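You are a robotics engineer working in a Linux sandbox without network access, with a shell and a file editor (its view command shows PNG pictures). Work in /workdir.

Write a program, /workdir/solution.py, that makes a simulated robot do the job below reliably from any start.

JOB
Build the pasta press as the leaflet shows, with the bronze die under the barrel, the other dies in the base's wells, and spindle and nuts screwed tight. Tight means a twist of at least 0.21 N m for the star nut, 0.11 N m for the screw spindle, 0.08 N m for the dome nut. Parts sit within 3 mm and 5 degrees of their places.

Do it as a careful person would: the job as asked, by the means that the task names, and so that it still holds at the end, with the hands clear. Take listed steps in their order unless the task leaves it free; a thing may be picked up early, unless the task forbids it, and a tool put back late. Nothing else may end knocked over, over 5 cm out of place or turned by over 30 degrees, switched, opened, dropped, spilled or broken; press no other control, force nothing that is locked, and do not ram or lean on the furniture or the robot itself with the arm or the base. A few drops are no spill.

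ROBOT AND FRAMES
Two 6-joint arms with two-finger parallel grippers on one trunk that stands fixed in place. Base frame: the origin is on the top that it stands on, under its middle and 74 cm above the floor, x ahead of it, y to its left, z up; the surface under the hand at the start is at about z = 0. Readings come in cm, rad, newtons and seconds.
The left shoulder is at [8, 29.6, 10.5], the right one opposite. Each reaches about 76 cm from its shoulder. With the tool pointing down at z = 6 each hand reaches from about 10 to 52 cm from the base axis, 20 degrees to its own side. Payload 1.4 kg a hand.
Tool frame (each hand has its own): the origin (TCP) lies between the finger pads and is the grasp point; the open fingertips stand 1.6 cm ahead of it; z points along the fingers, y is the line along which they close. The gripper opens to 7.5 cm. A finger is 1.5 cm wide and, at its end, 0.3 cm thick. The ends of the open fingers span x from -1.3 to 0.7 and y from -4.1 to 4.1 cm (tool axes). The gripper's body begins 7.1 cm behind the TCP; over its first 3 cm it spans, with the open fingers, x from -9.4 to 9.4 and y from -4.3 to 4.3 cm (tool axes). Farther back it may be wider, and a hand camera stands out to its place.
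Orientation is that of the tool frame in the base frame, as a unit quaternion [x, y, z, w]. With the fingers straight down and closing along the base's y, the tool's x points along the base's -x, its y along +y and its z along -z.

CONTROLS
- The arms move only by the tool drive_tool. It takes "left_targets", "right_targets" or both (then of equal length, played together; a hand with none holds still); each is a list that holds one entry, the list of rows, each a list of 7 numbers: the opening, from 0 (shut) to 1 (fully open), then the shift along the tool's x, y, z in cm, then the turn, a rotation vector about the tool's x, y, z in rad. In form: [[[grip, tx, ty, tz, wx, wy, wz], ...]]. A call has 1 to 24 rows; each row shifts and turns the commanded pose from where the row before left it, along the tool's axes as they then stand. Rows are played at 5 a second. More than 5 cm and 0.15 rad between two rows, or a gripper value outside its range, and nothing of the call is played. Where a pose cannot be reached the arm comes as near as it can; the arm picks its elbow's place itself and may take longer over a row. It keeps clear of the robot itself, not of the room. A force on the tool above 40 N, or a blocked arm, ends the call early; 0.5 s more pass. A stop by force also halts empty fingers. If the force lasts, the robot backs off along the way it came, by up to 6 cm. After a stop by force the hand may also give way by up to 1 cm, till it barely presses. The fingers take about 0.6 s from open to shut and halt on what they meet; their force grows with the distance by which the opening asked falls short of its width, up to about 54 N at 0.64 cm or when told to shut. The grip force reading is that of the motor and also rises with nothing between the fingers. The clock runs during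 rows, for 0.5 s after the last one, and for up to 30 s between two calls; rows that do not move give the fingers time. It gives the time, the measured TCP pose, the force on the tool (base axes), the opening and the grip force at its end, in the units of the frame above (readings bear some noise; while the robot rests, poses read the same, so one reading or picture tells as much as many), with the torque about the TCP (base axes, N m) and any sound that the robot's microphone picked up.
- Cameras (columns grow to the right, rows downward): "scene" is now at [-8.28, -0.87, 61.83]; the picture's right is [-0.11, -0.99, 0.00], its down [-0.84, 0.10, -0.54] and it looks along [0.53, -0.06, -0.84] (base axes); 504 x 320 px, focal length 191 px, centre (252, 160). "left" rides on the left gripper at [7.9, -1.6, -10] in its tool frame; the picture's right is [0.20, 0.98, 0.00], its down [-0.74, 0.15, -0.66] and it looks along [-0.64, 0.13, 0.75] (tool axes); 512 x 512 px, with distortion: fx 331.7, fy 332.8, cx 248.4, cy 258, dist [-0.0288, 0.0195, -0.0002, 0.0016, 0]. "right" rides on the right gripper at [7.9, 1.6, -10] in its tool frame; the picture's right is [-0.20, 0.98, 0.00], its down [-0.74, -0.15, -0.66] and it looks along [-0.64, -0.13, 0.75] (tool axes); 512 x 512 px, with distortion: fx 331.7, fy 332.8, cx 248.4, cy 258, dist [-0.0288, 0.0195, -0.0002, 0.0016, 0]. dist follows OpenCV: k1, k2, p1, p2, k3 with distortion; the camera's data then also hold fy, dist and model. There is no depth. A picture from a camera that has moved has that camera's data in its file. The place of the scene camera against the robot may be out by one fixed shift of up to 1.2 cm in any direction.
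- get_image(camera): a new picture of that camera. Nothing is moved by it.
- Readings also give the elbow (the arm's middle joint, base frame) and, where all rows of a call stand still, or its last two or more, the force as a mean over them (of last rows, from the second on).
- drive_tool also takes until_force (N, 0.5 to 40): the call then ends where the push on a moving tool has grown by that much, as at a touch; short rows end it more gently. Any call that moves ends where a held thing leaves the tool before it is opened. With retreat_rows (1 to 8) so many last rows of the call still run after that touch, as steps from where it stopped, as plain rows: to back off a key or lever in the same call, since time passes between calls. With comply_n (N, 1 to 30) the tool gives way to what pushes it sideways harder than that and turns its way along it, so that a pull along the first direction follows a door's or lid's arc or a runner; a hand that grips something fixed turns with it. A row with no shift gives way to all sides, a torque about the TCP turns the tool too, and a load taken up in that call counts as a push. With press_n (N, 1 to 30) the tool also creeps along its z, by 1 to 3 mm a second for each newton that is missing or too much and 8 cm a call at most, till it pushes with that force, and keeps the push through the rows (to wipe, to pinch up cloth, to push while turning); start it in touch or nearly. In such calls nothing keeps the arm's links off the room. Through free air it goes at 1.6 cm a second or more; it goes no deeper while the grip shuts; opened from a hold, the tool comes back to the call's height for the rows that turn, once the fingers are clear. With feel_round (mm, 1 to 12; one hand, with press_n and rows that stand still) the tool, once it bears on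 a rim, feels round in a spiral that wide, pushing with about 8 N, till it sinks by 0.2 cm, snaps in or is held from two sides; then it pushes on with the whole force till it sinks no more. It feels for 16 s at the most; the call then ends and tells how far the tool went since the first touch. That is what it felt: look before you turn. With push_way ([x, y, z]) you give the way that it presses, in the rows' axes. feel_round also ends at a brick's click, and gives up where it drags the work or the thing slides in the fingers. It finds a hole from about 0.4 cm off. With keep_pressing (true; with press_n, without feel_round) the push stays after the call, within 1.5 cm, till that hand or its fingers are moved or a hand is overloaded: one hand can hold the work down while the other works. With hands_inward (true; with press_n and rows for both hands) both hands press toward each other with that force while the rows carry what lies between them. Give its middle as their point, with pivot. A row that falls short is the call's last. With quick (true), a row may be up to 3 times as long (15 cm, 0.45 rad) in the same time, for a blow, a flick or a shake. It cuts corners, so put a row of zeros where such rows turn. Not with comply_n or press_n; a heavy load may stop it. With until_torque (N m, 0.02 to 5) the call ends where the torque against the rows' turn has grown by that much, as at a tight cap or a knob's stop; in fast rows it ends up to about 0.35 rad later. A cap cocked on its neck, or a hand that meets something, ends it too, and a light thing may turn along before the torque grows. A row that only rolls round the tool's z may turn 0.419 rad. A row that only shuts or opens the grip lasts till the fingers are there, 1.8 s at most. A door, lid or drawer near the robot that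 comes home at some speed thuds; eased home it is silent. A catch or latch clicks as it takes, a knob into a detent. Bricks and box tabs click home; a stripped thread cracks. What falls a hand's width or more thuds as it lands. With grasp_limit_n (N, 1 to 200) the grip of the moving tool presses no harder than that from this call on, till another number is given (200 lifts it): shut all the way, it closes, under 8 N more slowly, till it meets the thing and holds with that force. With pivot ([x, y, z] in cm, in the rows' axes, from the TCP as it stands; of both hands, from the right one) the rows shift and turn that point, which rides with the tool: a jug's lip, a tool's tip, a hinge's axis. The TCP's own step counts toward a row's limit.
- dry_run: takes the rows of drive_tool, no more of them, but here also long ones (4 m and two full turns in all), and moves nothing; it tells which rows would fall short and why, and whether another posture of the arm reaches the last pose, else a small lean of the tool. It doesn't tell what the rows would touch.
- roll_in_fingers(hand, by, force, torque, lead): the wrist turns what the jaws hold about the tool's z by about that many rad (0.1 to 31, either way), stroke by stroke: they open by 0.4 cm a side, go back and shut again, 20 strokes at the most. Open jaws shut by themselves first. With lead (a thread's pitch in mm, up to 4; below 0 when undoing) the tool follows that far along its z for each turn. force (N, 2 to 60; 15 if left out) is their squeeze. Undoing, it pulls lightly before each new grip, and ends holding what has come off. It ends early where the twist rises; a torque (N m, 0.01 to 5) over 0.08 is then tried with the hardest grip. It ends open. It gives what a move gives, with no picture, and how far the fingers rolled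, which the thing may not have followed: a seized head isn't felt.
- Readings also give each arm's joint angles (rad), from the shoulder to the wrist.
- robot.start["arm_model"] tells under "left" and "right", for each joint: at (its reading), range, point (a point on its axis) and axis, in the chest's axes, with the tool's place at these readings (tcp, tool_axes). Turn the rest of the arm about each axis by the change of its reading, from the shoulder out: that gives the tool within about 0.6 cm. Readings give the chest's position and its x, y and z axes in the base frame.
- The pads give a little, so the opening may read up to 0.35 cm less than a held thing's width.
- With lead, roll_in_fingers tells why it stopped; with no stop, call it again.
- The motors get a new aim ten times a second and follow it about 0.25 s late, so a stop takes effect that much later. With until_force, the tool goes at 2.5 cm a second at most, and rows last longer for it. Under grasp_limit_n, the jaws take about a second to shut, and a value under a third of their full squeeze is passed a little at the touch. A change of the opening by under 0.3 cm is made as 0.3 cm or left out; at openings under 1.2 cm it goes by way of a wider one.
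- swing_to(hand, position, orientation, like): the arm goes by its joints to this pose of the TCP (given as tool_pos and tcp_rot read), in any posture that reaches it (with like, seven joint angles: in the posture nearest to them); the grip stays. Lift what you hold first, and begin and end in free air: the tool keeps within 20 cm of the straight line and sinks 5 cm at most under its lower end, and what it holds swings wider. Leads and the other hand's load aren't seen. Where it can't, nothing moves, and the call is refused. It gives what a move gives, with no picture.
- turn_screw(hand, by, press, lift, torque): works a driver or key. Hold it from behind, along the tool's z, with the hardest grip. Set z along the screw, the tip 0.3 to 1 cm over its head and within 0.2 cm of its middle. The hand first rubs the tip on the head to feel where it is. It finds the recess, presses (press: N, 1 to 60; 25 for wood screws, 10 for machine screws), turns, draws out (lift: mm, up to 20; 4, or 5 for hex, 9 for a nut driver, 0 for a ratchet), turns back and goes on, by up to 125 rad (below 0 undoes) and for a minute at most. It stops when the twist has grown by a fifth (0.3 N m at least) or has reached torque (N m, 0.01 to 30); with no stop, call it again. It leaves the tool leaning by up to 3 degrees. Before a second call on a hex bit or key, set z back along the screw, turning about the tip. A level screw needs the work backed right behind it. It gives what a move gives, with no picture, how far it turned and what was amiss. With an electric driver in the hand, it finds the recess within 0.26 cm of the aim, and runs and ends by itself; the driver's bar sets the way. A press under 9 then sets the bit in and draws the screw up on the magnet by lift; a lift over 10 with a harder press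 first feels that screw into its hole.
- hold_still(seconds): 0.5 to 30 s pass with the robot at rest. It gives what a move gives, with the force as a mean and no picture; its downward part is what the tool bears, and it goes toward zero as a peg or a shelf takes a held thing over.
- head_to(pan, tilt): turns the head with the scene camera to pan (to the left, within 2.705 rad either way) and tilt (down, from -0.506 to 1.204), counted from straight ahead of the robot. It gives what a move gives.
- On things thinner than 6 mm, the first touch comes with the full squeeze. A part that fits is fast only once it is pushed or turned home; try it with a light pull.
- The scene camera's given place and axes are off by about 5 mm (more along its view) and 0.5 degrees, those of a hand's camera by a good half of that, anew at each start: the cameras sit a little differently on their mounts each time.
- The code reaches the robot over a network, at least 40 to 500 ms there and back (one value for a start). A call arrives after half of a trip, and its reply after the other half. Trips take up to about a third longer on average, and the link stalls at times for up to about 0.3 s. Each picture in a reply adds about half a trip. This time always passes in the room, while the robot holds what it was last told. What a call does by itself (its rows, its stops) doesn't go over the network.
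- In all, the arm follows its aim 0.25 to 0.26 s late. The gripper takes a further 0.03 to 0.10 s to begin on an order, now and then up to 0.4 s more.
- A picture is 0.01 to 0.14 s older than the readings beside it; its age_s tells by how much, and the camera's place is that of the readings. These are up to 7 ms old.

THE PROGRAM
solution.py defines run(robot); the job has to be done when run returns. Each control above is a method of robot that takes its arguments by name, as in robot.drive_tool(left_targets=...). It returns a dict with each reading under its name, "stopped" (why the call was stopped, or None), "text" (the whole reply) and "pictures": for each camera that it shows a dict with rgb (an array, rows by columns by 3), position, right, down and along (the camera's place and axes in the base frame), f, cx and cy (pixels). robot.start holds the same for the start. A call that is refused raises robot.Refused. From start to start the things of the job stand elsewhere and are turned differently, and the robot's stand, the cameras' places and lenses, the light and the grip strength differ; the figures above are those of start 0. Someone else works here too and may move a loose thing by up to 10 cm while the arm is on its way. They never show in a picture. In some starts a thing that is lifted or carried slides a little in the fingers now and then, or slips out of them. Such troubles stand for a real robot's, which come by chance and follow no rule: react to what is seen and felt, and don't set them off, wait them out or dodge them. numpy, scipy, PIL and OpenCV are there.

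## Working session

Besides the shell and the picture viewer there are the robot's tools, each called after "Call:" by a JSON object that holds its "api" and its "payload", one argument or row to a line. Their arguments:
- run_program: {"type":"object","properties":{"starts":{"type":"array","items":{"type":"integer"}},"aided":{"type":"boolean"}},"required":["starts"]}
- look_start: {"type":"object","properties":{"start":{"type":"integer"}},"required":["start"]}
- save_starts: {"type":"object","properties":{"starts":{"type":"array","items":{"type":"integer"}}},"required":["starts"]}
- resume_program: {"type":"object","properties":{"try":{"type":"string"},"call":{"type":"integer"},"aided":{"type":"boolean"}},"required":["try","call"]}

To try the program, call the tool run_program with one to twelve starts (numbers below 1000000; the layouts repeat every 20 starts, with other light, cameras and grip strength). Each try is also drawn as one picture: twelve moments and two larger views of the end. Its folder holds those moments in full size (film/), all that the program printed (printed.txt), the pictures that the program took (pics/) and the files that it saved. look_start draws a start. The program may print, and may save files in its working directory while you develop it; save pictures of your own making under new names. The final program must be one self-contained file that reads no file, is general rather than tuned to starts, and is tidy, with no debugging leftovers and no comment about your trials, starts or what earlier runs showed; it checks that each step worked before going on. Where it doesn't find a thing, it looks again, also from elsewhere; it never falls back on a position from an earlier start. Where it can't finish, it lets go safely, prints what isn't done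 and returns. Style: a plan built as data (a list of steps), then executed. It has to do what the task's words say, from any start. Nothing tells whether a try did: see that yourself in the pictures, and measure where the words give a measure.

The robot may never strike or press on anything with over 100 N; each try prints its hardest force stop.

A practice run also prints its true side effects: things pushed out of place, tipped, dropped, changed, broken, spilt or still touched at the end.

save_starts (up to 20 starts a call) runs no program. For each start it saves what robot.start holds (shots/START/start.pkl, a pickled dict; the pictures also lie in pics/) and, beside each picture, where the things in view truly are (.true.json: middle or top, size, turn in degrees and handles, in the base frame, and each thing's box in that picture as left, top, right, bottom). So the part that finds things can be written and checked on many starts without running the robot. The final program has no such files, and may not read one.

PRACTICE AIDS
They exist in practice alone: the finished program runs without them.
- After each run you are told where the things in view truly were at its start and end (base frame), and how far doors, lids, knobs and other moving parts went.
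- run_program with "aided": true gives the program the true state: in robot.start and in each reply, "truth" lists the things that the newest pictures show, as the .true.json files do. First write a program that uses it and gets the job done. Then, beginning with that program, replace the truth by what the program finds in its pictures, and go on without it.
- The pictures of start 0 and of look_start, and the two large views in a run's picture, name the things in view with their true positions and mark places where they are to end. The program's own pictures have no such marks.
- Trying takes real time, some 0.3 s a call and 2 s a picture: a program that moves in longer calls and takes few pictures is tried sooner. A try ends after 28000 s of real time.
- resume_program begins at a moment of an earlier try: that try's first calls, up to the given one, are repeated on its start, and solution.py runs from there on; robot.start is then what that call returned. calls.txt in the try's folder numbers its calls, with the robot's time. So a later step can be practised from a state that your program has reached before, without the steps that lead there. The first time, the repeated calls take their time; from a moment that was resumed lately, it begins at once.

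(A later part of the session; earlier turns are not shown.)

```bash
cd /workdir; cat src/60_world.py
```

```text
# ---------------------------------------------------------------- the table as the robot knows it

# Shares of a thing's edges that show in a picture.
GONE = 0.3         # below this it has left its place
SEEN = 0.42        # above this it is at its place
ASKEW = 0.55       # below this a big thing is not quite where it is believed to be
FOUND = 0.58       # above this it counts as found where a hand searches for it
FOUND_AFAR = 0.67  # the same for the head
MOVED = 0.65       # above this it may be believed to have moved a little
CLEAR = 0.75       # above this no better fit is sought

ROOMY = 1.6   # the room that an arm keeps on its way
ORIGIN = np.zeros(3)
RAY = np.array([0, -0.26, 0.966])  # in a hand camera's axes: the middle of what the fingers leave free
FIELD = 0.74                       # half the width of its picture, for each cm ahead
PAD = shift(z=0.9)                 # the middle of what the fingers hold, in the tool's frame
SLIDE = np.array([0.4, 0.03, 0.4, 0.01, 0.1, 0.01])  # how far a part may slide in the fingers, about the pad
GRID = np.array([[(x, y, 0.0) for y in np.arange(-72, 73, CELL)] for x in np.arange(-2, 80, CELL)])
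CELLS = GRID.reshape(-1, 3)
AHEAD = ring(24)[np.arange(-4, 5)]  # the ways in which the fence closes the table off
BULKY = ('base', 'rack', 'leaflet')  # no hand searches while one of these is unknown

Trial = namedtuple('Trial', 'jacobian spread fit')


class World:
    """The arms and the things: looking at them, and finding ways between them."""

    def __init__(self, robot):
        self.robot, self.belief = robot, Belief()
        self.arms = [Arm(robot, self.belief, name) for name in SIDES]
        self.arms[1].partner, self.arms[0].partner = self.arms
        self.head, self.gaze = Frame(self.belief, None, np.eye(4), np.zeros(6)), None
        self.bounds, self.mirages = np.zeros(len(AHEAD)), []
        self.random = np.random.default_rng(0)
        self.inventory = [Thing(self.belief, name) for name in ON_TABLE]
        for name, *place in RACK:
            thing = Thing(self.belief, name)
            thing.put(self.the('rack'), shift(*place), standing(thing.kind, 0.05))
            thing.lost = False
            self.inventory.append(thing)

    def the(self, name):
        return next(thing for thing in self.inventory if thing.name == name)

    @property
    def things(self):
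        """The things whose places are known."""
        return [thing for thing in self.inventory if not (thing.lost or thing.root.lost)]

    @property
    def loose(self):
        """Those of them that stand on the table, save the leaflet."""
        return [thing for thing in self.things if thing.parent is None and thing.name != 'leaflet']

    @property
    def missing(self):
        return [thing for thing in self.inventory if thing.lost]

    def near(self, point, radius):
        return [thing for thing in self.things if norm(thing.middle[:2] - point[:2]) < radius + thing.kind.radius]

    # Looking.

    def look(self, arm):
        """A view from a hand. Its open fingers tell where the camera sits on it."""
        picture = self.robot.get_image(camera=arm.name)['pictures'][arm.name]
        arm.note_camera(picture)
        view = View(picture, arm.camera)
        if arm.width > FULL_WIDTH - 0.1 and arm.calibrations < 6:
            noise = np.diag([0.05, 0.05, 0.05, 0.004, 0.004, 0.004]) ** 2
            trial = self.trial(view, arm, arm.finger_edges(), arm.pose[:3, 3], noise,
                               lambda points: np.zeros(len(points), bool))
            arm.calibrations += self.believe(view, trial)
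        return view

    def look_down(self, gaze):
        """A view from the head at a pan and a tilt."""
        if gaze != self.gaze:
            self.robot.head_to(pan=gaze[0], tilt=gaze[1])
        picture = self.robot.get_image(camera='scene')['pictures']['scene']
        if gaze != self.gaze:
            self.head.put(None, camera_pose(picture), [0.6, 0.6, 0.8, 0.008, 0.008, 0.008])
        self.gaze = gaze
        return View(picture, self.head)

    def trial(self, view, frame, shape, pivot, noise, hidden):
        """The best fit of a shape to a view that the belief allows."""
        view.pose = view.camera.pose
        jacobian = frame.jacobian(pivot) - view.camera.jacobian(pivot)
        spread = self.belief.spread(jacobian, noise)
        fit = Match(view, shape, frame.pose, spread, pivot, hidden).best()
        return Trial(jacobian, spread, fit._replace(share=0.0) if fit.count and fit.z @ fit.z > 40 else fit)

    def believe(self, view, trial):
        """Corrects the belief by a fit, if enough of the shape showed."""
        if trial.fit.count < 20 or trial.fit.share <= SEEN:
            return False
        self.belief.update(*trial)
        view.pose = view.camera.pose
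        return True

    def slack(self, thing):
        """How a thing may have moved unnoticed: in the fingers, on the table or on another thing."""
        if thing.parent in self.arms:
            return lever(inv(thing.relative) @ PAD, ORIGIN) @ np.diag(SLIDE)
        if thing.parent is None:
            return standing(thing.kind, 0.6, 0.08, 0)
        if thing.thread is not None:
            return standing(thing.kind, 0.01, 0.3, 0.3)
        return np.diag([0.25, 0.25, 0.4, 0.05, 0.05, 0.05])

    def pile(self, thing):
        """A thing and all that it bears, and their shape in its frame."""
        members = [thing] + [load for load in self.inventory if load.root is thing and load is not thing and not load.lost]
        shape = []
        for member in members:
            for s in member.kind.lines or member.kind.shape:
                x, y, z = apply(inv(thing.pose) @ member.pose, [s.x, s.y, 0])
                shape.append(s if member is thing else s._replace(x=x, y=y, z0=s.z0 + z, z1=s.z1 + z))
        return members, shape

    def observe(self, views, thing):
        """Fits a thing, with all that it bears, to some views, one by one. Returns the fits."""
        (members, shape), fits = self.pile(thing), []
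        for view in views:
            ray = thing.middle - view.eye
            noise = np.diag([0.02, 0.02, 0.02, 0.004, 0.004, 0.004]) ** 2
            noise[:3, :3] += np.outer(ray, ray) * 0.006 ** 2
            trial = self.trial(view, thing, shape, thing.middle, noise, self.cover(view.eye, members))
            self.believe(view, trial)
            fits.append(trial.fit)
        return fits

    def examine(self, views, thing, suspect=False):
        """Observes a thing; tells the best share of its edges that showed, or None if it is out of sight.

        A suspect, or a big thing that fits badly, has moved by its slack if that fits clearly better.
        """
        before = self.belief.save()
        fits = self.observe(views, thing)
        share, count = pooled(fits)
        askew = thing.parent is None and any(fit.count > 80 and fit.share < ASKEW for fit in fits)
        if askew or suspect and count >= 20 and share < CLEAR:
            best, needed = self.belief.save(), max(share + 0.1, MOVED)
            for order in permutations(views):
                self.belief.restore(before)
                thing.loosen(self.slack(thing))
                for arm in self.arms:
                    self.belief.loosen(arm.drift.slot, askew * DRIFT_SPREAD)
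                wide = self.observe(order, thing)
                log('   slack', thing.name, share, count, *pooled(wide), pooled(wide)[0] > needed)  # DEBUG
                if pooled(wide)[0] > needed and pooled(wide)[1] > max(0.7 * count, 30):
                    best, needed, fits = self.belief.save(), pooled(wide)[0], wide
            self.belief.restore(best)
            for view in views:
                view.pose = view.camera.pose
        least = 12 if views[0].camera is self.head else 20
        return max((fit.share for fit in fits if fit.count >= least), default=None)

    def study(self, views, things, suspect=None):
        """Examines things, the biggest first and the suspect last; tells the shares by thing."""
        things = sorted(things, key=lambda thing: (thing is suspect, thing.name == 'leaflet', -thing.kind.radius))
        return {thing: self.examine(views, thing, thing is suspect) for thing in things}

    # Finding.

    def free_cells(self):
        return self.obstacles(fixed=STAND).gaps(np.insert(CELLS + [0, 0, 0.5], 3, 0, 1)).min(0) > 0.3

    def vacant(self, place):
        """Whether no known thing stands at a place, or has its bore there."""
        return (self.obstacles(fixed=MAST).gaps(np.array([[*place, 0.5, 1.2]])).min() > 0
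                and all(norm(thing.pose[:2, 3] - place) > 2.5 for thing in self.things))

    def open_cells(self, view):
        """Which cells of the table a view shows, with no known thing on them."""
        shown = self.free_cells() & view.covers(view.project(CELLS))
        shown[shown] = ~self.cover(view.eye, [])(CELLS[shown] + [0, 0, 0.7])
        return shown

    def seen_cells(self, view):
        """Those of them on which a small thing would show as a whole."""
        known = (self.open_cells(view) | ~self.free_cells()).reshape(GRID.shape[:2])
        return cv2.erode(known.astype(np.uint8), None).ravel() > 0

    def forget(self, thing):
        """Gives a thing up for lost. From afar, it is not believed to be at the same place again."""
        log('forget', thing.name)  # DEBUG
        thing.lost = True
        if thing.name not in BULKY:
            self.mirages.append((thing.name, thing.pose[:2, 3]))

    def review(self, view):
        """Checks all things against a view, and searches it for the missing ones."""
        afar = view.camera is self.head
        for thing, share in self.study([view], self.things).items():
            checked = thing.parent is None and thing.name != 'leaflet' and (afar or thing.name not in BULKY)
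            if checked and share is not None and share < (SEEN if afar else GONE):
                self.forget(thing)
        for thing in self.missing:
            if thing.parent and not afar and (self.examine([view], thing, suspect=True) or 0) > FOUND:
                thing.lost = False
        for size in sorted({thing.kind.size for thing in self.missing}, reverse=True):
            self.find(view, [thing for thing in self.missing if thing.kind.size == size], FOUND_AFAR if afar else FOUND)
        self.enclose()

    def find(self, view, things, least):
        """Searches the open table for things that might be taken for each other."""
        cells = CELLS[self.open_cells(view)]
        kinds = {thing.name: thing for thing in things if len(cells) > 8}
        options = [option for thing in kinds.values() for option in self.options(view, thing, cells)]
        for merit, name, T in sorted(options, key=lambda option: -option[0]):
            log('      option', name, merit, T[:2, 3], yaw_of(T))  # DEBUG
            thing = next((thing for thing in things if thing.name == name and thing.lost), None)
            mirage = view.camera is self.head and any(seen == name and norm(T[:2, 3] - place) < 1.5
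                                                      for seen, place in self.mirages)
            if thing and merit > least and not mirage and self.vacant(T[:2, 3]):
                log('found', name, merit, T[:2, 3], yaw_of(T))  # DEBUG
                thing.put(None, T, standing(thing.kind, 1.0))
                thing.lost = False
                self.observe([view], thing)

    def options(self, view, thing, cells):
        """Merit, name and pose for some places where a view may show a thing, with all that it bears."""
        kind, shape, hidden = thing.kind, self.pile(thing)[1], self.cover(view.eye, [])
        step = CELL / (4 if kind.radius < 6 else 2 if kind.radius < 20 else 1)
        spread = np.eye(6)[:, [0, 1, 5]] * [step, step, step / kind.radius * (kind.fold > 0)]
        for T, cost in islice(sightings(view, kind, shape, cells, step), 5):
            fit = Match(view, shape, T, spread, T[:3, 3], hidden).best()
            if fit.count >= 12:
                T = nudge(T, spread @ fit.z, T[:3, 3])
                core = apply(T, kind.core)
                unseen = hidden(core) | ~view.covers(view.project(core)) & (thing.name != 'leaflet')
                yield fit.share - cost - 0.5 * unseen.mean(), thing.name, T

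    def enclose(self):
        """Widens the fence ahead of the robot, which keeps the arms near the things and so off the room's walls."""
        for arm in self.arms:
            self.bounds = np.maximum(self.bounds, (arm.body(arm.rest, FULL_WIDTH).links[:, :3] @ AHEAD.T).max(0) + 8)
        for thing in self.loose:
            self.bounds = np.maximum(self.bounds, (apply(thing.pose, thing.kind.skin) @ AHEAD.T).max(0) + 12)

    def cover(self, eye, spared, arms=None):
        """A test of which points the arms, and all things but the spared ones, hide from an eye."""
        blocks = [(inv(thing.pose), thing.kind, thing.middle) for thing in self.things if thing not in spared]

        def hidden(points):
            result = np.any([hides(s, points, eye) for s in STAND], 0)
            for arm in self.arms if arms is None else arms:
                result |= arm.hides(points, eye)
            ways = points - eye
            for to_local, kind, middle in blocks:
                part = np.clip(ways @ (middle - eye) / (ways ** 2).sum(1), 0, 1)
                close = norm(eye + part[:, None] * ways - middle) < np.hypot(kind.radius, kind.height / 2)
                if close.any():
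                    local, seen_from = apply(to_local, points[close]), apply(to_local, eye)
                    result[close] |= np.any([hides(s, local, seen_from) for s in kind.shape if s.form != 'mark'], 0)
            return result
        return hidden

    # Keeping clear.

    def obstacles(self, spared=(), fixed=STAND + FEET):
        """The robot's fixed parts, the fence, and all things that are neither held nor spared."""
        placed = [(thing.pose, thing.kind.shape) for thing in self.things
                  if thing not in spared and thing.parent not in self.arms] + [(np.eye(4), fixed)]
        placed += [(upright(yaw=np.arctan2(y, x)), [box(20, 200, 0, 200, x=bound + 20)])
                   for (x, y, _), bound in zip(AHEAD, self.bounds) if bound]
        return Obstacles([(T, s) for T, shape in placed for s in shape if s.form != 'mark'])

    def apart(self, arm, q, other_q):
        """The room between the two arms."""
        return arm.body(q, FULL_WIDTH).apart(arm.partner.body(other_q, FULL_WIDTH))

    def room_for(self, arm, width):
        """A measure of the room that an arm has, by its joint readings, with its fingers this wide."""
        obstacles, other_q = self.obstacles(), arm.partner.q
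        other = arm.partner.body(other_q, FULL_WIDTH)

        def room(q):
            body = arm.body(q, width)
            return min(body.gaps(obstacles).min(), body.apart(other), body.elbow_room, outreach(q),
                       guard_room(arm.side, q, width, other_q))
        return room

    def back_off(self, arm):
        """Takes a hand out of close quarters."""
        arm.trim = np.zeros(6)
        arm.follow(arm.paced(self.exit(arm, arm.goal, self.room_for(arm, arm.width)), lambda q: 1.2))
        if arm.adrift:
            arm.realign()

    def travel(self, arm, goal, width=None):
        """Moves an arm to joint readings by a free way, the slower the less room there is.

        Once the hand is out in the open, its fingers go to width.
        """
        if arm.adrift:
            self.back_off(arm)
        tight, room = self.room_for(arm, arm.width), self.room_for(arm, width or arm.width)
        way_out, way_in = self.exit(arm, arm.goal, tight), self.exit(arm, goal, room)
        if room(way_out[-1]) < ROOMY - 0.3:
            way_out += self.exit(arm, way_out[-1], room)
        waypoints = self.route(arm, way_out[-1], way_in[-1], room)
        arm.trim = np.zeros(6)
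        path = arm.paced(way_out[1:] + waypoints + way_in[-2::-1], lambda q: np.clip(0.6 + 1.5 * tight(q), 0.8, 5.5))
        out = np.argmin(sweep(path - way_out[-1]))
        arm.follow(path, [arm.grip] * out + [width / FULL_WIDTH if width else arm.grip] * (len(path) - out))
        log('   travel', arm.name, twist(inv(arm.chain(goal)[0]) @ arm.pose), arm.astray)  # DEBUG
        if arm.astray:
            arm.realign()

    def exit(self, arm, q, room):
        """The best straight way from joint readings, upward or backward, to where there is room."""
        T, first, best = arm.chain(q)[0], room(q), (-np.inf, [q])
        for up, back, lean in ((1, 0, 0), (0, 1, 0), (0.6, 0.6, 0), (1, 0, 0.03), (-0.3, 1.1, 0), (0.3, 0.8, -0.03)):
            way, gaps = [q], [first]
            while gaps[-1] < ROOMY and len(way) < 16 and gaps[-1] > min(first, 0.6) - 0.25:
                size = len(way)
                step = arm.solve(shift(z=up * size) @ T @ pose(ry(lean * size), (0, 0, -back * size)))
                if step is None:
                    break
                way.append(step)
                gaps.append(room(step))
            merit = 3 * min(gaps) + min(gaps[-1], ROOMY) - 0.06 * len(way)
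            best = max(best, (merit, way), key=lambda option: option[0])
        return best[1]

    def route(self, arm, start, goal, room):
        """The waypoints after start, from a roadmap whose edges are checked as they are needed."""
        margin = min(ROOMY - 0.3, room(start) - 0.15, room(goal) - 0.15)

        def free(a, b):
            length, done = sweep(b - a), 0.0
            while done < length:
                spare = room(a + (b - a) * done / length) - margin
                if spare < 0:
                    return False
                done += max(spare, 1.0)
            return True

        if margin > -0.3 and free(start, goal):
            return [goal]
        nodes, checked = [start, goal], {}
        for _ in range(5 if margin > -0.3 else 0):
            nodes += [q for q in self.samples(arm, start, goal) if q is not None and room(q) > margin + 0.5]
            lengths = sweep(np.array(nodes)[:, None] - nodes) + 6
            for (i, j), is_free in checked.items():
                lengths[i, j] = lengths[j, i] = lengths[i, j] * is_free
            for _ in range(60):
                before, path = dijkstra(lengths, indices=1, return_predecessors=True)[1], [0]
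                while before[path[-1]] >= 0:
                    path.append(before[path[-1]])
                if path[-1] != 1:
                    break
                for i, j in zip(path, path[1:]):
                    if (i, j) not in checked:
                        checked[i, j] = free(nodes[i], nodes[j])
                    if not checked[i, j]:
                        lengths[i, j] = lengths[j, i] = 0
                        break
                else:
                    return [nodes[i] for i in path[1:]]
        raise Blocked(f'no free way for the {arm.name} arm')

    def samples(self, arm, start, goal):
        """Joint readings above and behind both ends of a way, and round about between them."""
        for q in (start, goal):
            T = arm.chain(q)[0]
            for size in (4, 8, 13, 20):
                up, back = self.random.uniform(0, size, 2)
                yield arm.solve(shift(z=up) @ T @ pose(ry(self.random.uniform(0, 0.035 * size)), (0, 0, -back)))
                near = q + self.random.normal([0, -1, 0, -1, 0, 0], 1) * 0.015 * size
                yield near if leeway(near) > 0.05 else None
        for _ in range(14):
            q = self.random.dirichlet([1, 1, 0.6]) @ np.array([start, goal, arm.rest])
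            q += self.random.normal([0, -0.2, 0, -0.15, 0, 0], 0.22)
            yield q if leeway(q) > 0.05 else None

    # Choosing where to look from.

    def viewpoints(self, arm, point, ranges, play):
        """Joint readings and camera places that put a point in the free part of a hand's picture, within some play."""
        lens, (x, y, _) = arm.camera.relative, point - arm.foot[:3, 3]
        for azimuth, tilt, roll, range_ in self.random.uniform([-120, -15, -1.25, ranges[0]], [120, 70, 1.25, ranges[1]],
                                                               (2500, 4)):
            R = aim(ORIGIN, np.degrees(np.arctan2(y, x)) + azimuth, tilt)[:3, :3] @ rz(roll ** 3)
            eye = point + self.random.uniform(-play, play, 3) * [1, 1, 0] - range_ * R @ lens[:3, :3] @ RAY
            q = arm.solve(pose(R, eye - R @ lens[:3, 3]))
            if leeway(q) > 0.08 and eye[2] > point[2]:
                yield q, eye

    def vantage(self, arm, points, ranges, merit, spared=(), busy=(), blocked=None, play=0.0):
        """The joint readings from which a hand sees points best, by merit(eye).

        It keeps clear of the other arm at all readings in busy; blocked(eye) tells what that arm will hide.
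        """
        options = [(merit(eye) * np.exp(-sweep(q - arm.goal) / 600), q, eye)
                   for q, eye in self.viewpoints(arm, points.mean(0), ranges, play)]
        obstacles, best, best_q, other_q = self.obstacles(), 0.0, None, arm.partner.q
        others = [arm.partner.body(q, FULL_WIDTH) for q in busy]
        for worth, q, eye in sorted(options, key=lambda option: -option[0]):
            if worth <= best:
                break
            body = arm.body(q, FULL_WIDTH)
            if min(body.elbow_room, guard_room(arm.side, q, FULL_WIDTH, other_q), *body.gaps(obstacles),
                   *(body.apart(other) for other in others)) > 2:
                ahead = apply(inv(arm.chain(q)[0] @ arm.camera.relative), points)
                hidden = np.abs(ahead[:, :2]).max(1) > FIELD * ahead[:, 2]
                hidden |= self.cover(eye, spared, [])(points) | arm.hides(points, eye, q)
                worth *= 1 - (hidden | (blocked(eye) if blocked else False)).mean()
                if worth > best:
                    best, best_q = worth, q
        if best_q is None:
            raise Blocked(f'no place for the {arm.name} hand to look from')
        return best_q
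```

```bash
cd /workdir; cat src/50_arm.py; nproc; ls runs | tail -20
```

```text
# ---------------------------------------------------------------- an arm

SIDES = {'left': -1, 'right': 1}
JOINT_LOW = np.array([-2.583, -1.536, 0.4, -1.536, 0.035, -2.059])
JOINT_HIGH = np.array([3.019, 2.059, 3.054, 1.536, 3.107, 2.059])
UPPER_ARM, FOREARM, WRIST, HAND = 26.4, np.array([24.5, 0, 6]), 7.4, np.array([4.4, 0, 16.63])
FULL_WIDTH = 7.5
LENS = np.array([7.88, 1.63, -10.0])  # the place of the right hand's camera; the left hand mirrors it

LAG = np.array([6.8, 7.7, 5.0, 10.2, 11.0, 10.9]) * 1e-3    # by which friction holds a joint behind its command
LOAD_LAG = np.array([0, 0.57, 0.36, 0.87, 1.8, 0]) * 1e-3   # the same, for each cm of the hand's lever on the joint
DROOP = np.array([0, 0.12, 0.15, -0.15, 0.7, 0]) * 1e-3     # by which a joint yields, for each cm of that lever
BACKLASH = np.array([2.8, 0.8, 0.3, 0.2, 1.5, 0.8]) * 1e-3  # by which a link trails its motor
TRAIL = np.array([0, 0, 0, 1, 1, 1]) * 0.42                 # by how many rows the wrist is later than the arm
SAG = np.array([0, 5, 6, 2, 0, 0]) * 1e-3
OFFSET_SPREAD = np.array([12, 10, 10, 25, 30, 25]) * 1e-3
DRIFT_SPREAD = np.full(6, 4e-3)                       # the part of the offsets that changes with posture


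def cut_block(near, far):
    return np.array([[[[x, y, z] for x in (front, back)] for y in (0, thick)] for z, front, back, thick in (near, far)])


# Cuts through a finger: z along the tool, x of its front and back, and its thickness.
FINGER_CUTS = ((1.55, 0.68, -0.7, 0.3), (-1.5, 0.85, -2.8, 0.65), (-4.4, 0.87, -4.9, 1.9),
               (-5.8, 0.9, -9.0, 2.6), (-7.1, 0.9, -9.4, 2.6))
FINGER_BLOCKS = [cut_block(a, b) for a, b in zip(FINGER_CUTS, FINGER_CUTS[1:])]
RAIL_BLOCK = cut_block((-5.9, 0.9, -9.2, 8.6), (-9.3, 0.5, -9.2, 8.6)) - [0, 4.3, 0]
FINGER_PLANES = [np.unique(ConvexHull(b.reshape(-1, 3)).equations.round(6), axis=0) for b in FINGER_BLOCKS]
RAIL_PLANES = np.unique(ConvexHull(RAIL_BLOCK.reshape(-1, 3)).equations.round(6), axis=0)
FINGER_POINTS = np.concatenate([lattice(b, step) for b, step in zip(FINGER_BLOCKS, (0.8, 1.2, 1.5, 1.5))])
HULL_POINTS = np.vstack([lattice(cut_block(FINGER_CUTS[0], FINGER_CUTS[3]), 1.2), lattice(FINGER_BLOCKS[3], 1.5)])
RAIL_POINTS = lattice(RAIL_BLOCK, 1.3)
# The right hand's motor, camera stalk and camera, as balls (x, y, z, radius); the left hand mirrors it.
HAND_BALLS = np.array([[-4.4, 0, z, 3.0] for z in (-10, -12, -14, -16.5)] + [[-8.5, 0, -11, 1.8]]
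                      + [[x, 0.12 * (x + 4.4), -11.5, 0.9] for x in np.arange(-1, 8, 1.2)] + [[8.7, 1.7, -10.9, 1.8]])
# Balls that hold the open fingers and their rail, to keep the two hands apart.
COARSE_BALLS = np.array([[x, y, -6.5, 3.6] for x in (-1.8, -6.5) for y in (-3.4, 3.4)]
                        + [[x, s * 4.2, z, r] for s in BOTH for x, z, r in ((-1.5, -2.5, 2.4), (-0.3, 0.3, 1.5))])
# Balls along the links: weights of the shoulder, elbow, wrist, heel and the heel's axis, then the radius.
LINK_BALLS = np.array([[1 - t, t, 0, 0, 0, 4.0] for t in np.linspace(0, 1, 8)]
                      + [[0, 1 - t, t, 0, 0, 4.2] for t in np.linspace(0, 1, 9)]
                      + [[0, 0, 0.5, 0.5, 0, 3.6], [0, 0, 0, 1, 0, 3.6], [0, 0, 0, 1, 5, 3.4], [0, 0, 0, 1, 7, 3.4]])
ALLOWANCE = 0.04  # for the arm's errors, per cm from the grasp point
# The edges of the open fingers that the hand's own camera sees, for the near and the far finger.
FINGER_EDGES = {1: ((0.28, 0.67, 2.1), (-0.76, -2.58, -4.16)), -1: ((0.29, 0.6, 2.03), (-0.56, -2.86, -5.21))}


def chain(side, q):
    """The tool's pose, and a point on and the direction of each joint's axis."""
    turn = rz(side * q[0])
    foot = np.array([6, -30 * side, 10.5])
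    shoulder = foot + 2 * turn[:, 0]
    elbow = shoulder + UPPER_ARM * (turn @ ry(q[1]))[:, 2]
    wrist = elbow + turn @ ry(q[1] + q[2] - np.pi / 2) @ FOREARM
    link = turn @ ry(q[1] + q[2] + q[3] - np.pi)
    heel = wrist - WRIST * link[:, 2]
    R = link @ rx(-side * (q[4] - np.pi / 2)) @ rz(-side * q[5]) @ DOWN
    axes = np.array([[0, 0, side], turn[:, 1], turn[:, 1], turn[:, 1], -side * link[:, 0], side * R[:, 2]])
    return pose(R, heel + R @ HAND), np.array([foot, shoulder, elbow, wrist, heel, heel]), axes


def joints_for(side, T):
    """The joint angles that give a tool pose, or None if it lies too far away."""
    x, y, z = T[:3, 3] - T[:3, :3] @ HAND - [6, -30 * side, 10.5]
    turn = np.arctan2(y, x)
    M = rz(-turn) @ T[:3, :3] @ DOWN
    pitch = np.arctan2(M[0, 2], M[2, 2])
    r, z = np.hypot(x, y) - 2 + WRIST * np.sin(pitch), z + WRIST * np.cos(pitch)
    forearm = norm(FOREARM)
    cosine = (r * r + z * z - UPPER_ARM ** 2 - forearm ** 2) / (2 * UPPER_ARM * forearm)
    if abs(cosine) > 1:
        return None
    bend = np.arccos(cosine)
    shoulder = np.arctan2(r, z) - np.arctan2(forearm * np.sin(bend), UPPER_ARM + forearm * cosine)
    elbow = bend + np.arctan2(FOREARM[2], FOREARM[0])
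    return np.array([side * turn, shoulder, elbow, pitch + np.pi - shoulder - elbow,
                     side * np.arcsin(np.clip(M[1, 2], -1, 1)) + np.pi / 2, -side * np.arctan2(M[1, 0], M[1, 1])])


def friction(side, q):
    """How far each joint stays behind a moving command, and how far weight pulls it off."""
    T, points, axes = chain(side, q)
    levers = (np.cross(apply(T, [-4.4, 0, -11]) - points, [0, 0, -1]) * axes).sum(1)
    levers[1] = (levers[1] + UPPER_ARM * np.sin(q[1])) / 2
    return LAG + LOAD_LAG * np.abs(levers), DROOP * levers


def outreach(q):
    """How far the hand's heel is from coming over the first joint, where a pose no longer tells the posture."""
    return (UPPER_ARM * np.sin(q[1]) + ry(q[1] + q[2] - np.pi / 2)[0] @ FOREARM + WRIST * np.sin(q[1] + q[2] + q[3])) - 1.5


def leeway(q):
    """How far the joints are from their limits."""
    return -1.0 if q is None else min((q - JOINT_LOW).min(), (JOINT_HIGH - q).min(), outreach(q) / 15)


def sweep(change):
    """About how far a change of the joints moves the arm's fastest point."""
    return norm(change * [55, 55, 45, 32, 26, 14])


def carry(T, balls):
    return np.column_stack([apply(T, balls[:, :3]), balls[:, 3]])


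def between(a, b):
    """The least distance between two sets of balls."""
    return (cdist(a[:, :3], b[:, :3]) - a[:, 3:] - b[:, 3]).min()


def jaws(finger, width):
    """The points of a finger, for both fingers at an opening, and those of their rail."""
    return [(finger + [0, width / 2, 0]) * [1, s, 1] for s in BOTH] + [RAIL_POINTS]


def guard_room(side, q, width, other_q, heading=0.0):
    """How far a hand's command is from where the robot stops it, at the mast or at the root of the nearer arm."""
    x, y, _ = chain(side, q)[0][:3, 3]
    whole, camera = slice(None), slice(-1, None)
    guards = [(np.eye(4), solid, whole) for solid in MAST if np.hypot(x, y) < 23]
    if np.hypot(x - 6, abs(y) - 30) < 30:
        near, root = (side, q) if side * y < 0 else (-side, other_q)
        foot = shift(6, -30 * near)
        shoulder = foot @ upright(yaw=near * root[0])
        guards += zip((foot, shoulder, shoulder, shoulder @ pose(ry(root[1]), (2, 0, 10.5))), GUARDS, [whole] * 4)
        guards.append((foot, SOLE, camera))
    if not guards:
        return 4.0
    lag, droop = friction(side, q)
    balls = np.vstack([np.insert(np.vstack(jaws(HULL_POINTS, width)), 3, 0, 1), HAND_BALLS * [1, side, 1, 1]])
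    balls = carry(chain(side, q + heading * lag - droop)[0], balls)
    return min((distance(solid, apply(inv(frame), balls[part, :3])) - balls[part, 3]).min() - 0.4
               for frame, solid, part in guards)


class Body(namedtuple('Body', 'links coarse fine')):
    def gaps(self, obstacles):
        """The room from the table and from each obstacle, up to 4 cm."""
        links = obstacles.gaps(self.links[4:]).min(1)
        hand = obstacles.gaps(self.coarse).min(1)
        close = hand < 3
        hand[close] = obstacles.gaps(self.fine, close).min(1)
        table = min((balls[:, 2] - balls[:, 3]).min() for balls in (self.links[4:], self.fine))
        return np.append(table, np.minimum(links, hand)).clip(max=4)

    def apart(self, other):
        return between(np.vstack(self[:2]), np.vstack(other[:2]))

    @property
    def elbow_room(self):
        """The room between the hand and its own upper arm, whose balls are so generous that they may overlap."""
        gap = between(self.links[:7], np.vstack([self.links[len(LINK_BALLS):], self.coarse])) + 1
        return max(gap, (gap + 1) / 3)


def behind(planes, points, eye, grow):
    """Which points a convex block hides from an eye."""
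    depth = -(points @ planes[:, :3].T + planes[:, 3] - grow)
    rate = (eye - points) @ planes[:, :3].T + 1e-12
    enter = np.where(rate < 0, depth / rate, 0).max(1)
    return np.maximum(enter, 0) < np.where(rate > 0, depth / rate, 1).min(1)


class Arm:
    """An arm: its state as read, its true pose as believed, and its moves."""

    def __init__(self, robot, belief, name):
        self.robot, self.belief, self.name, self.side = robot, belief, name, SIDES[name]
        self.foot = shift(6, -30 * self.side, 10.5)
        self.mount = Frame(belief, None, self.foot @ pose(ry(-0.01), (0, 0, -0.25)), [0.5, 0.3, 0.25, 0.006, 0.008, 0.003])
        self.offsets, self.drift = Offsets(belief, OFFSET_SPREAD), Offsets(belief, DRIFT_SPREAD)
        self.command = self.reading = self.read_pose(robot.start)
        self.q = joints_for(self.side, self.command)
        self.goal = self.q.copy()
        self.heading = np.zeros(6)  # -1 to 1: the way that each joint moved last
        self.trim = np.zeros(6)     # added to the commands
        self.adrift, self.partner = False, None
        self.width, self.grip, self.load = robot.start[name + '_grip_width'], 1.0, None
        self.force = self.torque = np.zeros(3)
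        self.rest = joints_for(self.side, aim((22, -42 * self.side, 26), -30 * self.side, 40))
        self.calibrations, self.pairs, self.lens = 0, [], None
        self.note_camera(robot.start['pictures'][name])
        self.camera = Frame(belief, self, self.lens, [0.3, 0.3, 0.3, 0.005, 0.005, 0.005])

    # The model.

    def read_pose(self, reply):
        return pose(Rotation.from_quat(reply[self.name + '_tcp_rot']).as_matrix(), reply[self.name + '_tool_pos'])

    def note_pose(self, T):
        q = joints_for(self.side, T)
        keep = np.exp(-norm(q - self.q) / 0.8)
        self.drift.values = keep * self.drift.values
        self.belief.loosen(self.drift.slot, DRIFT_SPREAD * np.sqrt(1 - keep ** 2), keep)
        self.q = q

    def note(self, reply):
        self.reading = self.read_pose(reply)
        self.note_pose(self.reading)
        self.width = reply[self.name + '_grip_width']
        self.force, self.torque = reply[self.name + '_force'], reply[self.name + '_wrist_torque']

    def note_camera(self, picture):
        """Takes the tool's pose from a picture of this hand, less what all pictures differ from the readings by."""
        self.pairs.append((self.reading, camera_pose(picture)))
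        turn = Rotation.from_matrix([(inv(tool) @ camera)[:3, :3] for tool, camera in self.pairs]).mean()
        self.lens = pose(turn.as_matrix(), LENS * [1, self.side, 1])
        bias = np.median([(tool @ self.lens - camera)[:3, 3] for tool, camera in self.pairs], 0)
        self.note_pose(shift(*bias) @ camera_pose(picture) @ inv(self.lens))

    @property
    def error(self):
        return self.offsets.values + self.drift.values + SAG - BACKLASH * self.heading

    def chain(self, q):
        T, points, axes = chain(self.side, q + self.error)
        move = self.mount.relative @ inv(self.foot)
        return move @ T, apply(move, points), axes @ move[:3, :3].T

    @property
    def pose(self):
        return self.chain(self.q)[0]

    def jacobian(self, point):
        _, points, axes = self.chain(self.q)
        J = self.mount.jacobian(point)
        J[:, self.offsets.slot] = J[:, self.drift.slot] = np.hstack([np.cross(axes, point - points), axes]).T
        return J

    def solve(self, T):
        """The joint readings at which the tool truly has this pose, or None."""
        q = joints_for(self.side, self.foot @ inv(self.mount.relative) @ T)
        q = None if q is None else q - self.error
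        return q if leeway(q) > 0.02 else None

    def reach(self, T):
        q = self.solve(T)
        if q is None:
            raise Trouble(f'the {self.name} arm cannot reach that far')
        return q

    def finger_edges(self):
        lines = []
        for near, (thickness, back) in FINGER_EDGES.items():
            def at(x, y, z):
                return x, (y + self.width / 2) * near * self.side, z
            outer = [at(x, y, z) for x, y, z in zip((0.65, 0.85, 0.85), thickness, (1.46, -1.48, -4.9))]
            inner = [at(0.65, 0, 1.46)] + [at(x, 0, z) for x, z in zip(back, (1.46, -1.48, -4.9))]
            path = outer[::-1] + inner
            lines += [Solid('line', *p, *q) for p, q in zip(path, path[1:])]
        return lines

    def link_balls(self, q):
        """The tool's pose, and balls for the upper arm, the forearm, the wrist and the hand's motor and camera."""
        T, points, axes = self.chain(q)
        links = LINK_BALLS[:, :5] @ np.vstack([points[1:5], -self.side * axes[4]])
        return T, np.vstack([np.column_stack([links, LINK_BALLS[:, 5]]), carry(T, HAND_BALLS * [1, self.side, 1, 1])])

    def body(self, q, width, loaded=True):
        """Balls round the arm and its load, and fine ones for the fingers and the load alone."""
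        T, links = self.link_balls(q)
        coarse, fine = [COARSE_BALLS], jaws(FINGER_POINTS, width)
        if self.load and loaded:
            fine.append(apply(self.load.relative, self.load.kind.skin))
            coarse.append(np.insert(fine[-1][::3], 3, 1.0, 1))
        fine = np.vstack(fine)
        links[:, 3] += np.minimum(ALLOWANCE * norm(links[:, :3] - T[:3, 3]), 1.0)
        return Body(links, carry(T, np.vstack(coarse)), carry(T, np.column_stack([fine, ALLOWANCE * norm(fine)])))

    def hides(self, points, eye, q=None, width=None, grow=0.08):
        """Which points the arm hides from an eye."""
        T, balls = self.link_balls(self.q if q is None else q)
        local, seen_from = apply(inv(T), points), apply(inv(T), eye)
        hidden = behind(RAIL_PLANES, local, seen_from, 2 * grow)
        half = [0, (self.width if width is None else width) / 2, 0]
        for s in BOTH:
            for planes in FINGER_PLANES:
                hidden |= behind(planes, local * [1, s, 1] - half, seen_from * [1, s, 1] - half, grow)
        if norm(seen_from - self.lens[:3, 3]) < 3:
            balls = balls[:len(LINK_BALLS) - 7]
        way, to_balls = points - eye, balls[:, :3] - eye
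        part = np.clip(way @ to_balls.T / (way ** 2).sum(1)[:, None], 0, 1)
        return hidden | (norm(part[..., None] * way[:, None] - to_balls) < balls[:, 3]).any(1)

    # The moves.

    def lead(self, q):
        """The command that brings the joints to these readings."""
        lag, droop = friction(self.side, q)
        return q + self.heading * lag - droop + self.trim

    def row(self, T):
        """The row that takes the command to a pose, rounded as the robot plays it."""
        step = twist(inv(self.command) @ T)
        step = np.append(step[:3].round(2), step[3:].round(4))
        self.command = self.command @ pose(Rotation.from_rotvec(step[3:]).as_matrix(), step[:3])
        return [float(self.grip)] + step.tolist()

    def follow(self, path, grips=None, **options):
        """Moves through joint readings, about one a row, each command leading by what friction and haste hold back."""
        rows, at = [], joints_for(self.side, self.command)
        speeds = np.gradient([self.goal, *path], axis=0)[1:] * options.get('quick', False)
        speeds[-1] = 0
        for q, speed, self.grip in zip(path, speeds, grips or [self.grip] * len(path)):
            self.heading = np.clip(self.heading + (q - self.goal) / 0.001, -1, 1)
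            self.goal = q
            lead = np.clip(self.lead(q) + TRAIL * speed, JOINT_LOW + 0.002, JOINT_HIGH - 0.002)
            step = twist(inv(self.command) @ chain(self.side, lead)[0])
            count = max(norm(step[:3]) / 4.6, norm(step[3:]) / (0.43 if options.get('quick') else 0.14))
            rows += [self.row(chain(self.side, part)[0]) for part in np.linspace(at, lead, int(count) + 2)[1:]]
            at = lead
        for first in range(0, len(rows), 24):
            reply = self.robot.drive_tool(**{self.name + '_targets': [rows[first:first + 24]]}, **options)
            self.note(reply)
            if reply['stopped'] or any('out of reach' in key for key in reply):
                self.halt(reply)
                self.partner.halt(reply)
                raise Halted(f"the {self.name} arm {reply['stopped'] or 'fell short'}")

    def halt(self, reply):
        """Notes that a stop of either arm has set the command to about where the tool is."""
        self.note(reply)
        self.command, self.goal = self.reading, self.q.copy()
        self.heading, self.trim, self.adrift = np.zeros(6), np.zeros(6), True

    @property
    def astray(self):
        """Whether the joints are farther from their command than friction explains."""
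        lag, droop = friction(self.side, self.q)
        return np.any(np.abs(self.lead(self.goal) + droop - self.q) > 1.3 * lag + 0.008)

    def confirm(self):
        """Makes sure that nothing has held the hand back from its goal."""
        if norm((self.pose - self.chain(self.goal)[0])[:3, 3]) > 0.9:
            self.adrift = True
            raise Trouble(f'something is in the way of the {self.name} hand')

    def realign(self):
        """Sets the command anew, which a stop has left known only roughly."""
        T = chain(self.side, self.lead(self.goal))[0]
        position, orientation = T[:3, 3].round(2), Rotation.from_matrix(T[:3, :3]).as_quat().round(4)
        with suppress(self.robot.Refused):  # it is tried again before the next way
            self.note(self.robot.swing_to(hand=self.name, position=position.tolist(), orientation=orientation.tolist(),
                                          like=np.insert(self.goal, 2, 0).tolist()))
            self.command, self.adrift = pose(Rotation.from_quat(orientation).as_matrix(), position), False

    def set_width(self, width):
        self.follow([self.goal] * 2, [width / FULL_WIDTH] * 2)

    def paced(self, waypoints, pace=lambda q: 2.0):
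        """Readings along straight lines in joint space, at most pace(q) apart, easing into ends and corners."""
        corners = [self.goal]
        for q in waypoints:
            corners += list(np.linspace(corners[-1], q, int(sweep(q - corners[-1]) / 1.5) + 2)[1:])
        corners = np.array(corners)[np.append(True, sweep(np.diff(corners, axis=0)) > 1e-6)]
        if len(corners) < 3:
            return corners[-1:]
        steps = sweep(np.diff(corners, axis=0))
        bends = sweep(np.diff(np.diff(corners, axis=0) / steps[:, None], axis=0))
        speeds = [0.4] + [min(pace(q), 1.5 / (bend + 0.1)) for q, bend in zip(corners[1:], bends)] + [0.4]
        marks = np.append(0, np.cumsum(steps))
        speeds = np.sqrt((np.square(speeds) + 2.0 * np.abs(marks[:, None] - marks)).min(1))
        times = np.append(0, np.cumsum(2 * steps / (speeds[1:] + speeds[:-1])))
        rows = np.linspace(0, times[-1], int(times[-1]) + 2)[1:]
        return np.column_stack([np.interp(rows, times, joint) for joint in corners.T])

    def line(self, step, *poses):
        """Joint readings, step cm apart, along straight lines from the goal through some poses of the tool."""
        path = []
        for start, end in zip((self.chain(self.goal)[0], *poses), poses):
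            move = twist(inv(start) @ end)
            count = int(max(norm(move[:3]), 20 * norm(move[3:])) / step) + 1
            path += [self.reach(start @ pose(Rotation.from_rotvec(move[3:] * t).as_matrix(), move[:3] * t))
                     for t in np.linspace(0, 1, count + 1)[1:]]
        return path + path[-1:]

    def slide(self, T, step=1.0):
        """Moves the tool along a straight line."""
        self.follow(self.line(step, T))

    def lift(self, height, step):
        self.slide(shift(z=height) @ self.chain(self.goal)[0], step)

    def approach(self, T, tolerance):
        """Comes to a pose with every joint moving as it must to go on downward.

        Friction then holds each joint back alike each time, so that what is missed can be trimmed away.
        """
        q, onward = self.reach(T), self.reach(shift(z=-0.5) @ T)
        heading = np.where(onward >= q, 1.0, -1.0)
        back = (onward - q) * 0.6 + 0.9 * heading * friction(self.side, q)[0]
        q = q + BACKLASH * (heading - self.heading)
        for gain in (0.75, 0.5, 0.4):
            self.follow([q - back * share for share in (1, 1, 1, 0.7, 0.45, 0.25, 0.1, 0, 0)])
            self.trim = self.trim + gain * (q - self.q)
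            miss = self.pose[:3, 3] - T[:3, 3]
            log('   approach', 10 * miss)  # DEBUG
            if norm(miss / tolerance) < 1:
                break

    def wiggle(self, radius):
        """Circles round the goal, out to a radius and back."""
        T = self.chain(self.goal)[0]
        sizes = radius * np.sin(np.linspace(0.3, np.pi, 22))
        self.follow([self.reach(shift(*size * way) @ T) for size, way in zip(sizes, np.tile(ring(7), (4, 1)))])

    def rise(self):
        """Lifts the hand straight out of whatever stands round it, leaning it as the height demands."""
        T, _, axes = chain(self.side, self.goal)
        self.follow(self.paced([joints_for(self.side, nudge(T, np.append([0, 0, lift], -lean * axes[1]), T[:3, 3]))
                                for lift, lean in ((3, 0.09), (9, 0.45), (12, 0.62))]))
2
037_start523
037_start528
037_start537
038_start503
038_start523
038_start528
038_start537
039_start523
040_start503
040_start523
040_start528
040_start543
041_start503
041_start528
041_start543
041_start548
042_start601
042_start603
042_start610
042_start614
```

```bash
cd /workdir; for d in runs/042_* runs/036_* runs/035_*; do echo $d $(stat -c '%w | %y' $d | cut -c12-19,50-58) $(wc -l < $d/calls.txt) calls, $(ls $d/pics | grep -c png) pics, $(tail -1 $d/calls.txt | cut -c1-80); done; ls -la --time-style=full-iso runs/042_start603 | head -20; ls -la --time-style=full-iso tmp/solution_v37.py; ls --time-style=full-iso -l runs/042_start603/pics | sed -n '2p;$p'; ls --time-style=full-iso -l runs/042_start601/pics | sed -n '2p;$p';  ls --time-style=full-iso -l runs/042_start610/pics | sed -n '2p;$p';  ls --time-style=full-iso -l runs/042_start614/pics | sed -n '2p;$p'
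```

```text
runs/042_start601 05:59:5707:10:24. 937 calls, 235 pics, 937 1988.9 s drive_tool
runs/042_start603 05:59:5707:13:37. 952 calls, 239 pics, 952 2033.4 s drive_tool
runs/042_start610 05:59:5407:05:48. 925 calls, 239 pics, 925 1809.3 s drive_tool
runs/042_start614 05:59:5606:41:21. 583 calls, 188 pics, 583 1279.3 s get_image
runs/036_start503 03:35:3704:17:34. 540 calls, 171 pics, 540 1122.8 s get_image
runs/036_start513 03:35:3805:06:52. 948 calls, 245 pics, 948 2045.3 s drive_tool
runs/036_start517 03:35:3805:05:41. 934 calls, 235 pics, 934 1984.5 s drive_tool
runs/036_start519 03:35:3805:01:07. 919 calls, 236 pics, 919 1826.8 s drive_tool
runs/035_start402 00:27:1202:25:55. 1006 calls, 240 pics, 1006 1993.2 s drive_tool
runs/035_start406 00:27:1002:22:25. 910 calls, 237 pics, 910 1904.0 s drive_tool
runs/035_start411 00:27:1202:25:49. 922 calls, 233 pics, 922 1837.3 s drive_tool
runs/035_start412 00:27:1202:22:20. 985 calls, 249 pics, 985 2087.5 s drive_tool
total 1608
drwxr-xr-x   4 agent agent    4096 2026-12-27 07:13:37.818268709 +0000 .
drwxr-xr-x 104 agent agent    4096 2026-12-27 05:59:57.206268709 +0000 ..
-rw-r--r--   1 agent agent   21919 1970-01-01 00:00:00.000000000 +0000 calls.txt
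drwxr-xr-x   2 agent agent    4096 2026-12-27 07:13:37.658268709 +0000 film
-rw-r--r--   1 agent agent 1464546 1970-01-01 00:00:00.000000000 +0000 film.png
drwxr-xr-x   2 agent agent   20480 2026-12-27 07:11:52.232086655 +0000 pics
-rw-r--r--   1 agent agent      20 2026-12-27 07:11:53.458268709 +0000 printed.txt
-rw-r--r--   1 agent agent  116203 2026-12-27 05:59:57.018885851 +0000 solution.py
-rw-r--r-- 1 agent agent 116203 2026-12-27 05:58:41.386695897 +0000 tmp/solution_v37.py
-rw-r--r-- 1 agent agent    274 1970-01-01 00:00:00.000000000 +0000 000_left.json
-rw-r--r-- 1 agent agent 387729 1970-01-01 00:00:00.000000000 +0000 984_left.png
-rw-r--r-- 1 agent agent    275 1970-01-01 00:00:00.000000000 +0000 000_left.json
-rw-r--r-- 1 agent agent 380951 1970-01-01 00:00:00.000000000 +0000 985_left.png
-rw-r--r-- 1 agent agent    274 1970-01-01 00:00:00.000000000 +0000 000_left.json
-rw-r--r-- 1 agent agent 417491 1970-01-01 00:00:00.000000000 +0000 986_left.png
-rw-r--r-- 1 agent agent    272 1970-01-01 00:00:00.000000000 +0000 000_left.json
-rw-r--r-- 1 agent agent 226327 1970-01-01 00:00:00.000000000 +0000 637_scene.png
```

```bash
cd /workdir; cat src/75_scout.py; cat runs/042_start614/printed.txt
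```

```text
# ---------------------------------------------------------------- getting about and finding things

GAZES = ((0.0, 1.03), (0.45, 0.95), (-0.45, 0.95), (0.0, 0.8))  # pans and tilts of the head
SEARCH_VIEWS = 12


class Scout:
    """Brings the arms from place to place and keeps track of the things."""

    def __init__(self, robot):
        self.world = World(robot)

    def park(self, arm):
        if sweep(arm.goal - arm.rest) > 1:
            self.world.travel(arm, arm.rest)

    def park_both(self):
        first, second = self.world.arms
        with suppress(Blocked):  # the second may be in its way
            self.park(first)
        self.park(second)
        self.park(first)

    def go(self, arm, goal, busy=(), width=None):
        """Brings an arm to joint readings; the other arm makes way for them, and for those in busy."""
        world, other = self.world, arm.partner
        try:
            if any(world.apart(arm, q, other.q) < ROOMY for q in [goal, *busy]):
                self.park(other)
            world.travel(arm, goal, width)
        except Blocked:
            log('blocked')  # DEBUG
            self.park_both()
            world.travel(arm, goal, width)

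    def glance(self, arms, thing):
        """Looks at a thing and its neighbours from these hands; tells the share of each that is in sight."""
        world = self.world
        shares = world.study([world.look(arm) for arm in arms], world.near(thing.middle, 9), thing)
        return {other: share for other, share in shares.items() if share is not None}

    def inspect(self, arms, thing):
        """A glance that makes sure that the thing, and what stands on the table round it, are at their places."""
        for other, share in self.glance(arms, thing).items():
            if share < (SEEN if other is thing else GONE * (other.parent is None)) and other.name != 'leaflet':
                if other.name not in BULKY and other.parent not in self.world.arms:
                    self.world.forget(other)
                raise Trouble(f'the {other.name} is not where it should be')

    def overview(self):
        """Parks the arms and goes over the table with the head. Tells which cells it has seen."""
        world, seen = self.world, False
        self.park_both()
        for gaze in GAZES:
            view = world.look_down(gaze)
            world.review(view)
            seen = seen | world.seen_cells(view)
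            if not any(world.the(name).lost for name in BULKY):
                break
        if world.the('base').lost or world.the('rack').lost:
            raise Trouble('the base or the rack is nowhere to be seen')
        return seen

    def peer(self, point, arms=None):
        """Goes over the table round a point with the nearest hand that can. Tells which cells it has seen."""
        world, points = self.world, point + np.vstack([7 * ring(8), 2 * ring(5)])
        spared = [thing for thing in world.near(point, 0) if thing.name != 'leaflet']

        def merit(eye):
            return (eye - point)[2] / norm(eye - point) ** 1.5
        for arm in sorted(arms or world.arms, key=lambda arm: norm(arm.foot[:3, 3] - point)):
            for ranges, play in (((24, 42), 0.0), ((19, 28), 5.0)):
                with suppress(Blocked):
                    self.go(arm, world.vantage(arm, points, ranges, merit, spared, [arm.partner.q], play=play))
                    view = world.look(arm)
                    world.review(view)
                    return world.seen_cells(view)
        return False

    def search(self):
        """Looks for all that is missing: where it was last, then near the other things where it has looked least."""
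        world = self.world
        hope = np.where(self.overview(), 0.1, 1.0)
        hope *= np.max([np.exp(-((norm(CELLS - thing.middle) - thing.kind.radius) / 24) ** 2) for thing in world.loose], 0)
        hope *= np.max([np.exp(-(norm(CELLS - arm.foot[:3, 3]) / 45) ** 2) for arm in world.arms], 0)
        clues = [thing for thing in world.missing if thing.pose[:2, 3].any()]
        for thing in clues:
            hope *= 1 + 30 * np.exp(-(norm(CELLS - thing.middle) / 14) ** 2)
        for _ in range(SEARCH_VIEWS):
            if all(thing.name == 'leaflet' for thing in world.missing):
                return
            hope *= world.free_cells()
            odds = (cv2.GaussianBlur(hope.reshape(GRID.shape[:2]), (0, 0), 2).ravel() * (hope > 0)) ** 4
            point = clues.pop().middle if clues else world.random.choice(CELLS, p=odds / odds.sum())
            log('search', [thing.name for thing in world.missing], point)  # DEBUG
            hope *= np.where(self.peer(point), 0.1, 1.0) * np.where(norm(CELLS - point) < 7, 0.4, 1.0)

    def survey(self):
        """Finds the things. Looking at some of them from each hand also tells the errors of that arm."""
        world = self.world
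        self.overview()
        for arm in world.arms:
            outermost = min(world.loose, key=lambda thing: arm.side * thing.middle[1])
            for point in np.linspace(outermost.pose[:3, 3], world.the('base').pose[:3, 3], 3):
                self.peer(point, [arm])
            self.park(arm)
        if world.missing:
            self.search()
fitting the star nut: no hand can bring the star nut to its place
fitting the star nut: no hand can bring the star nut to its place
fitting the star nut: no hand can bring the star nut to its place
fitting the star nut: no hand can bring the star nut to its place
fitting the star nut: no hand can bring the star nut to its place
fitting the star nut: no hand can bring the star nut to its place
Stopped, as fitting the star nut failed 6 times. Not done: star nut, spindle, wheel, dome nut
```

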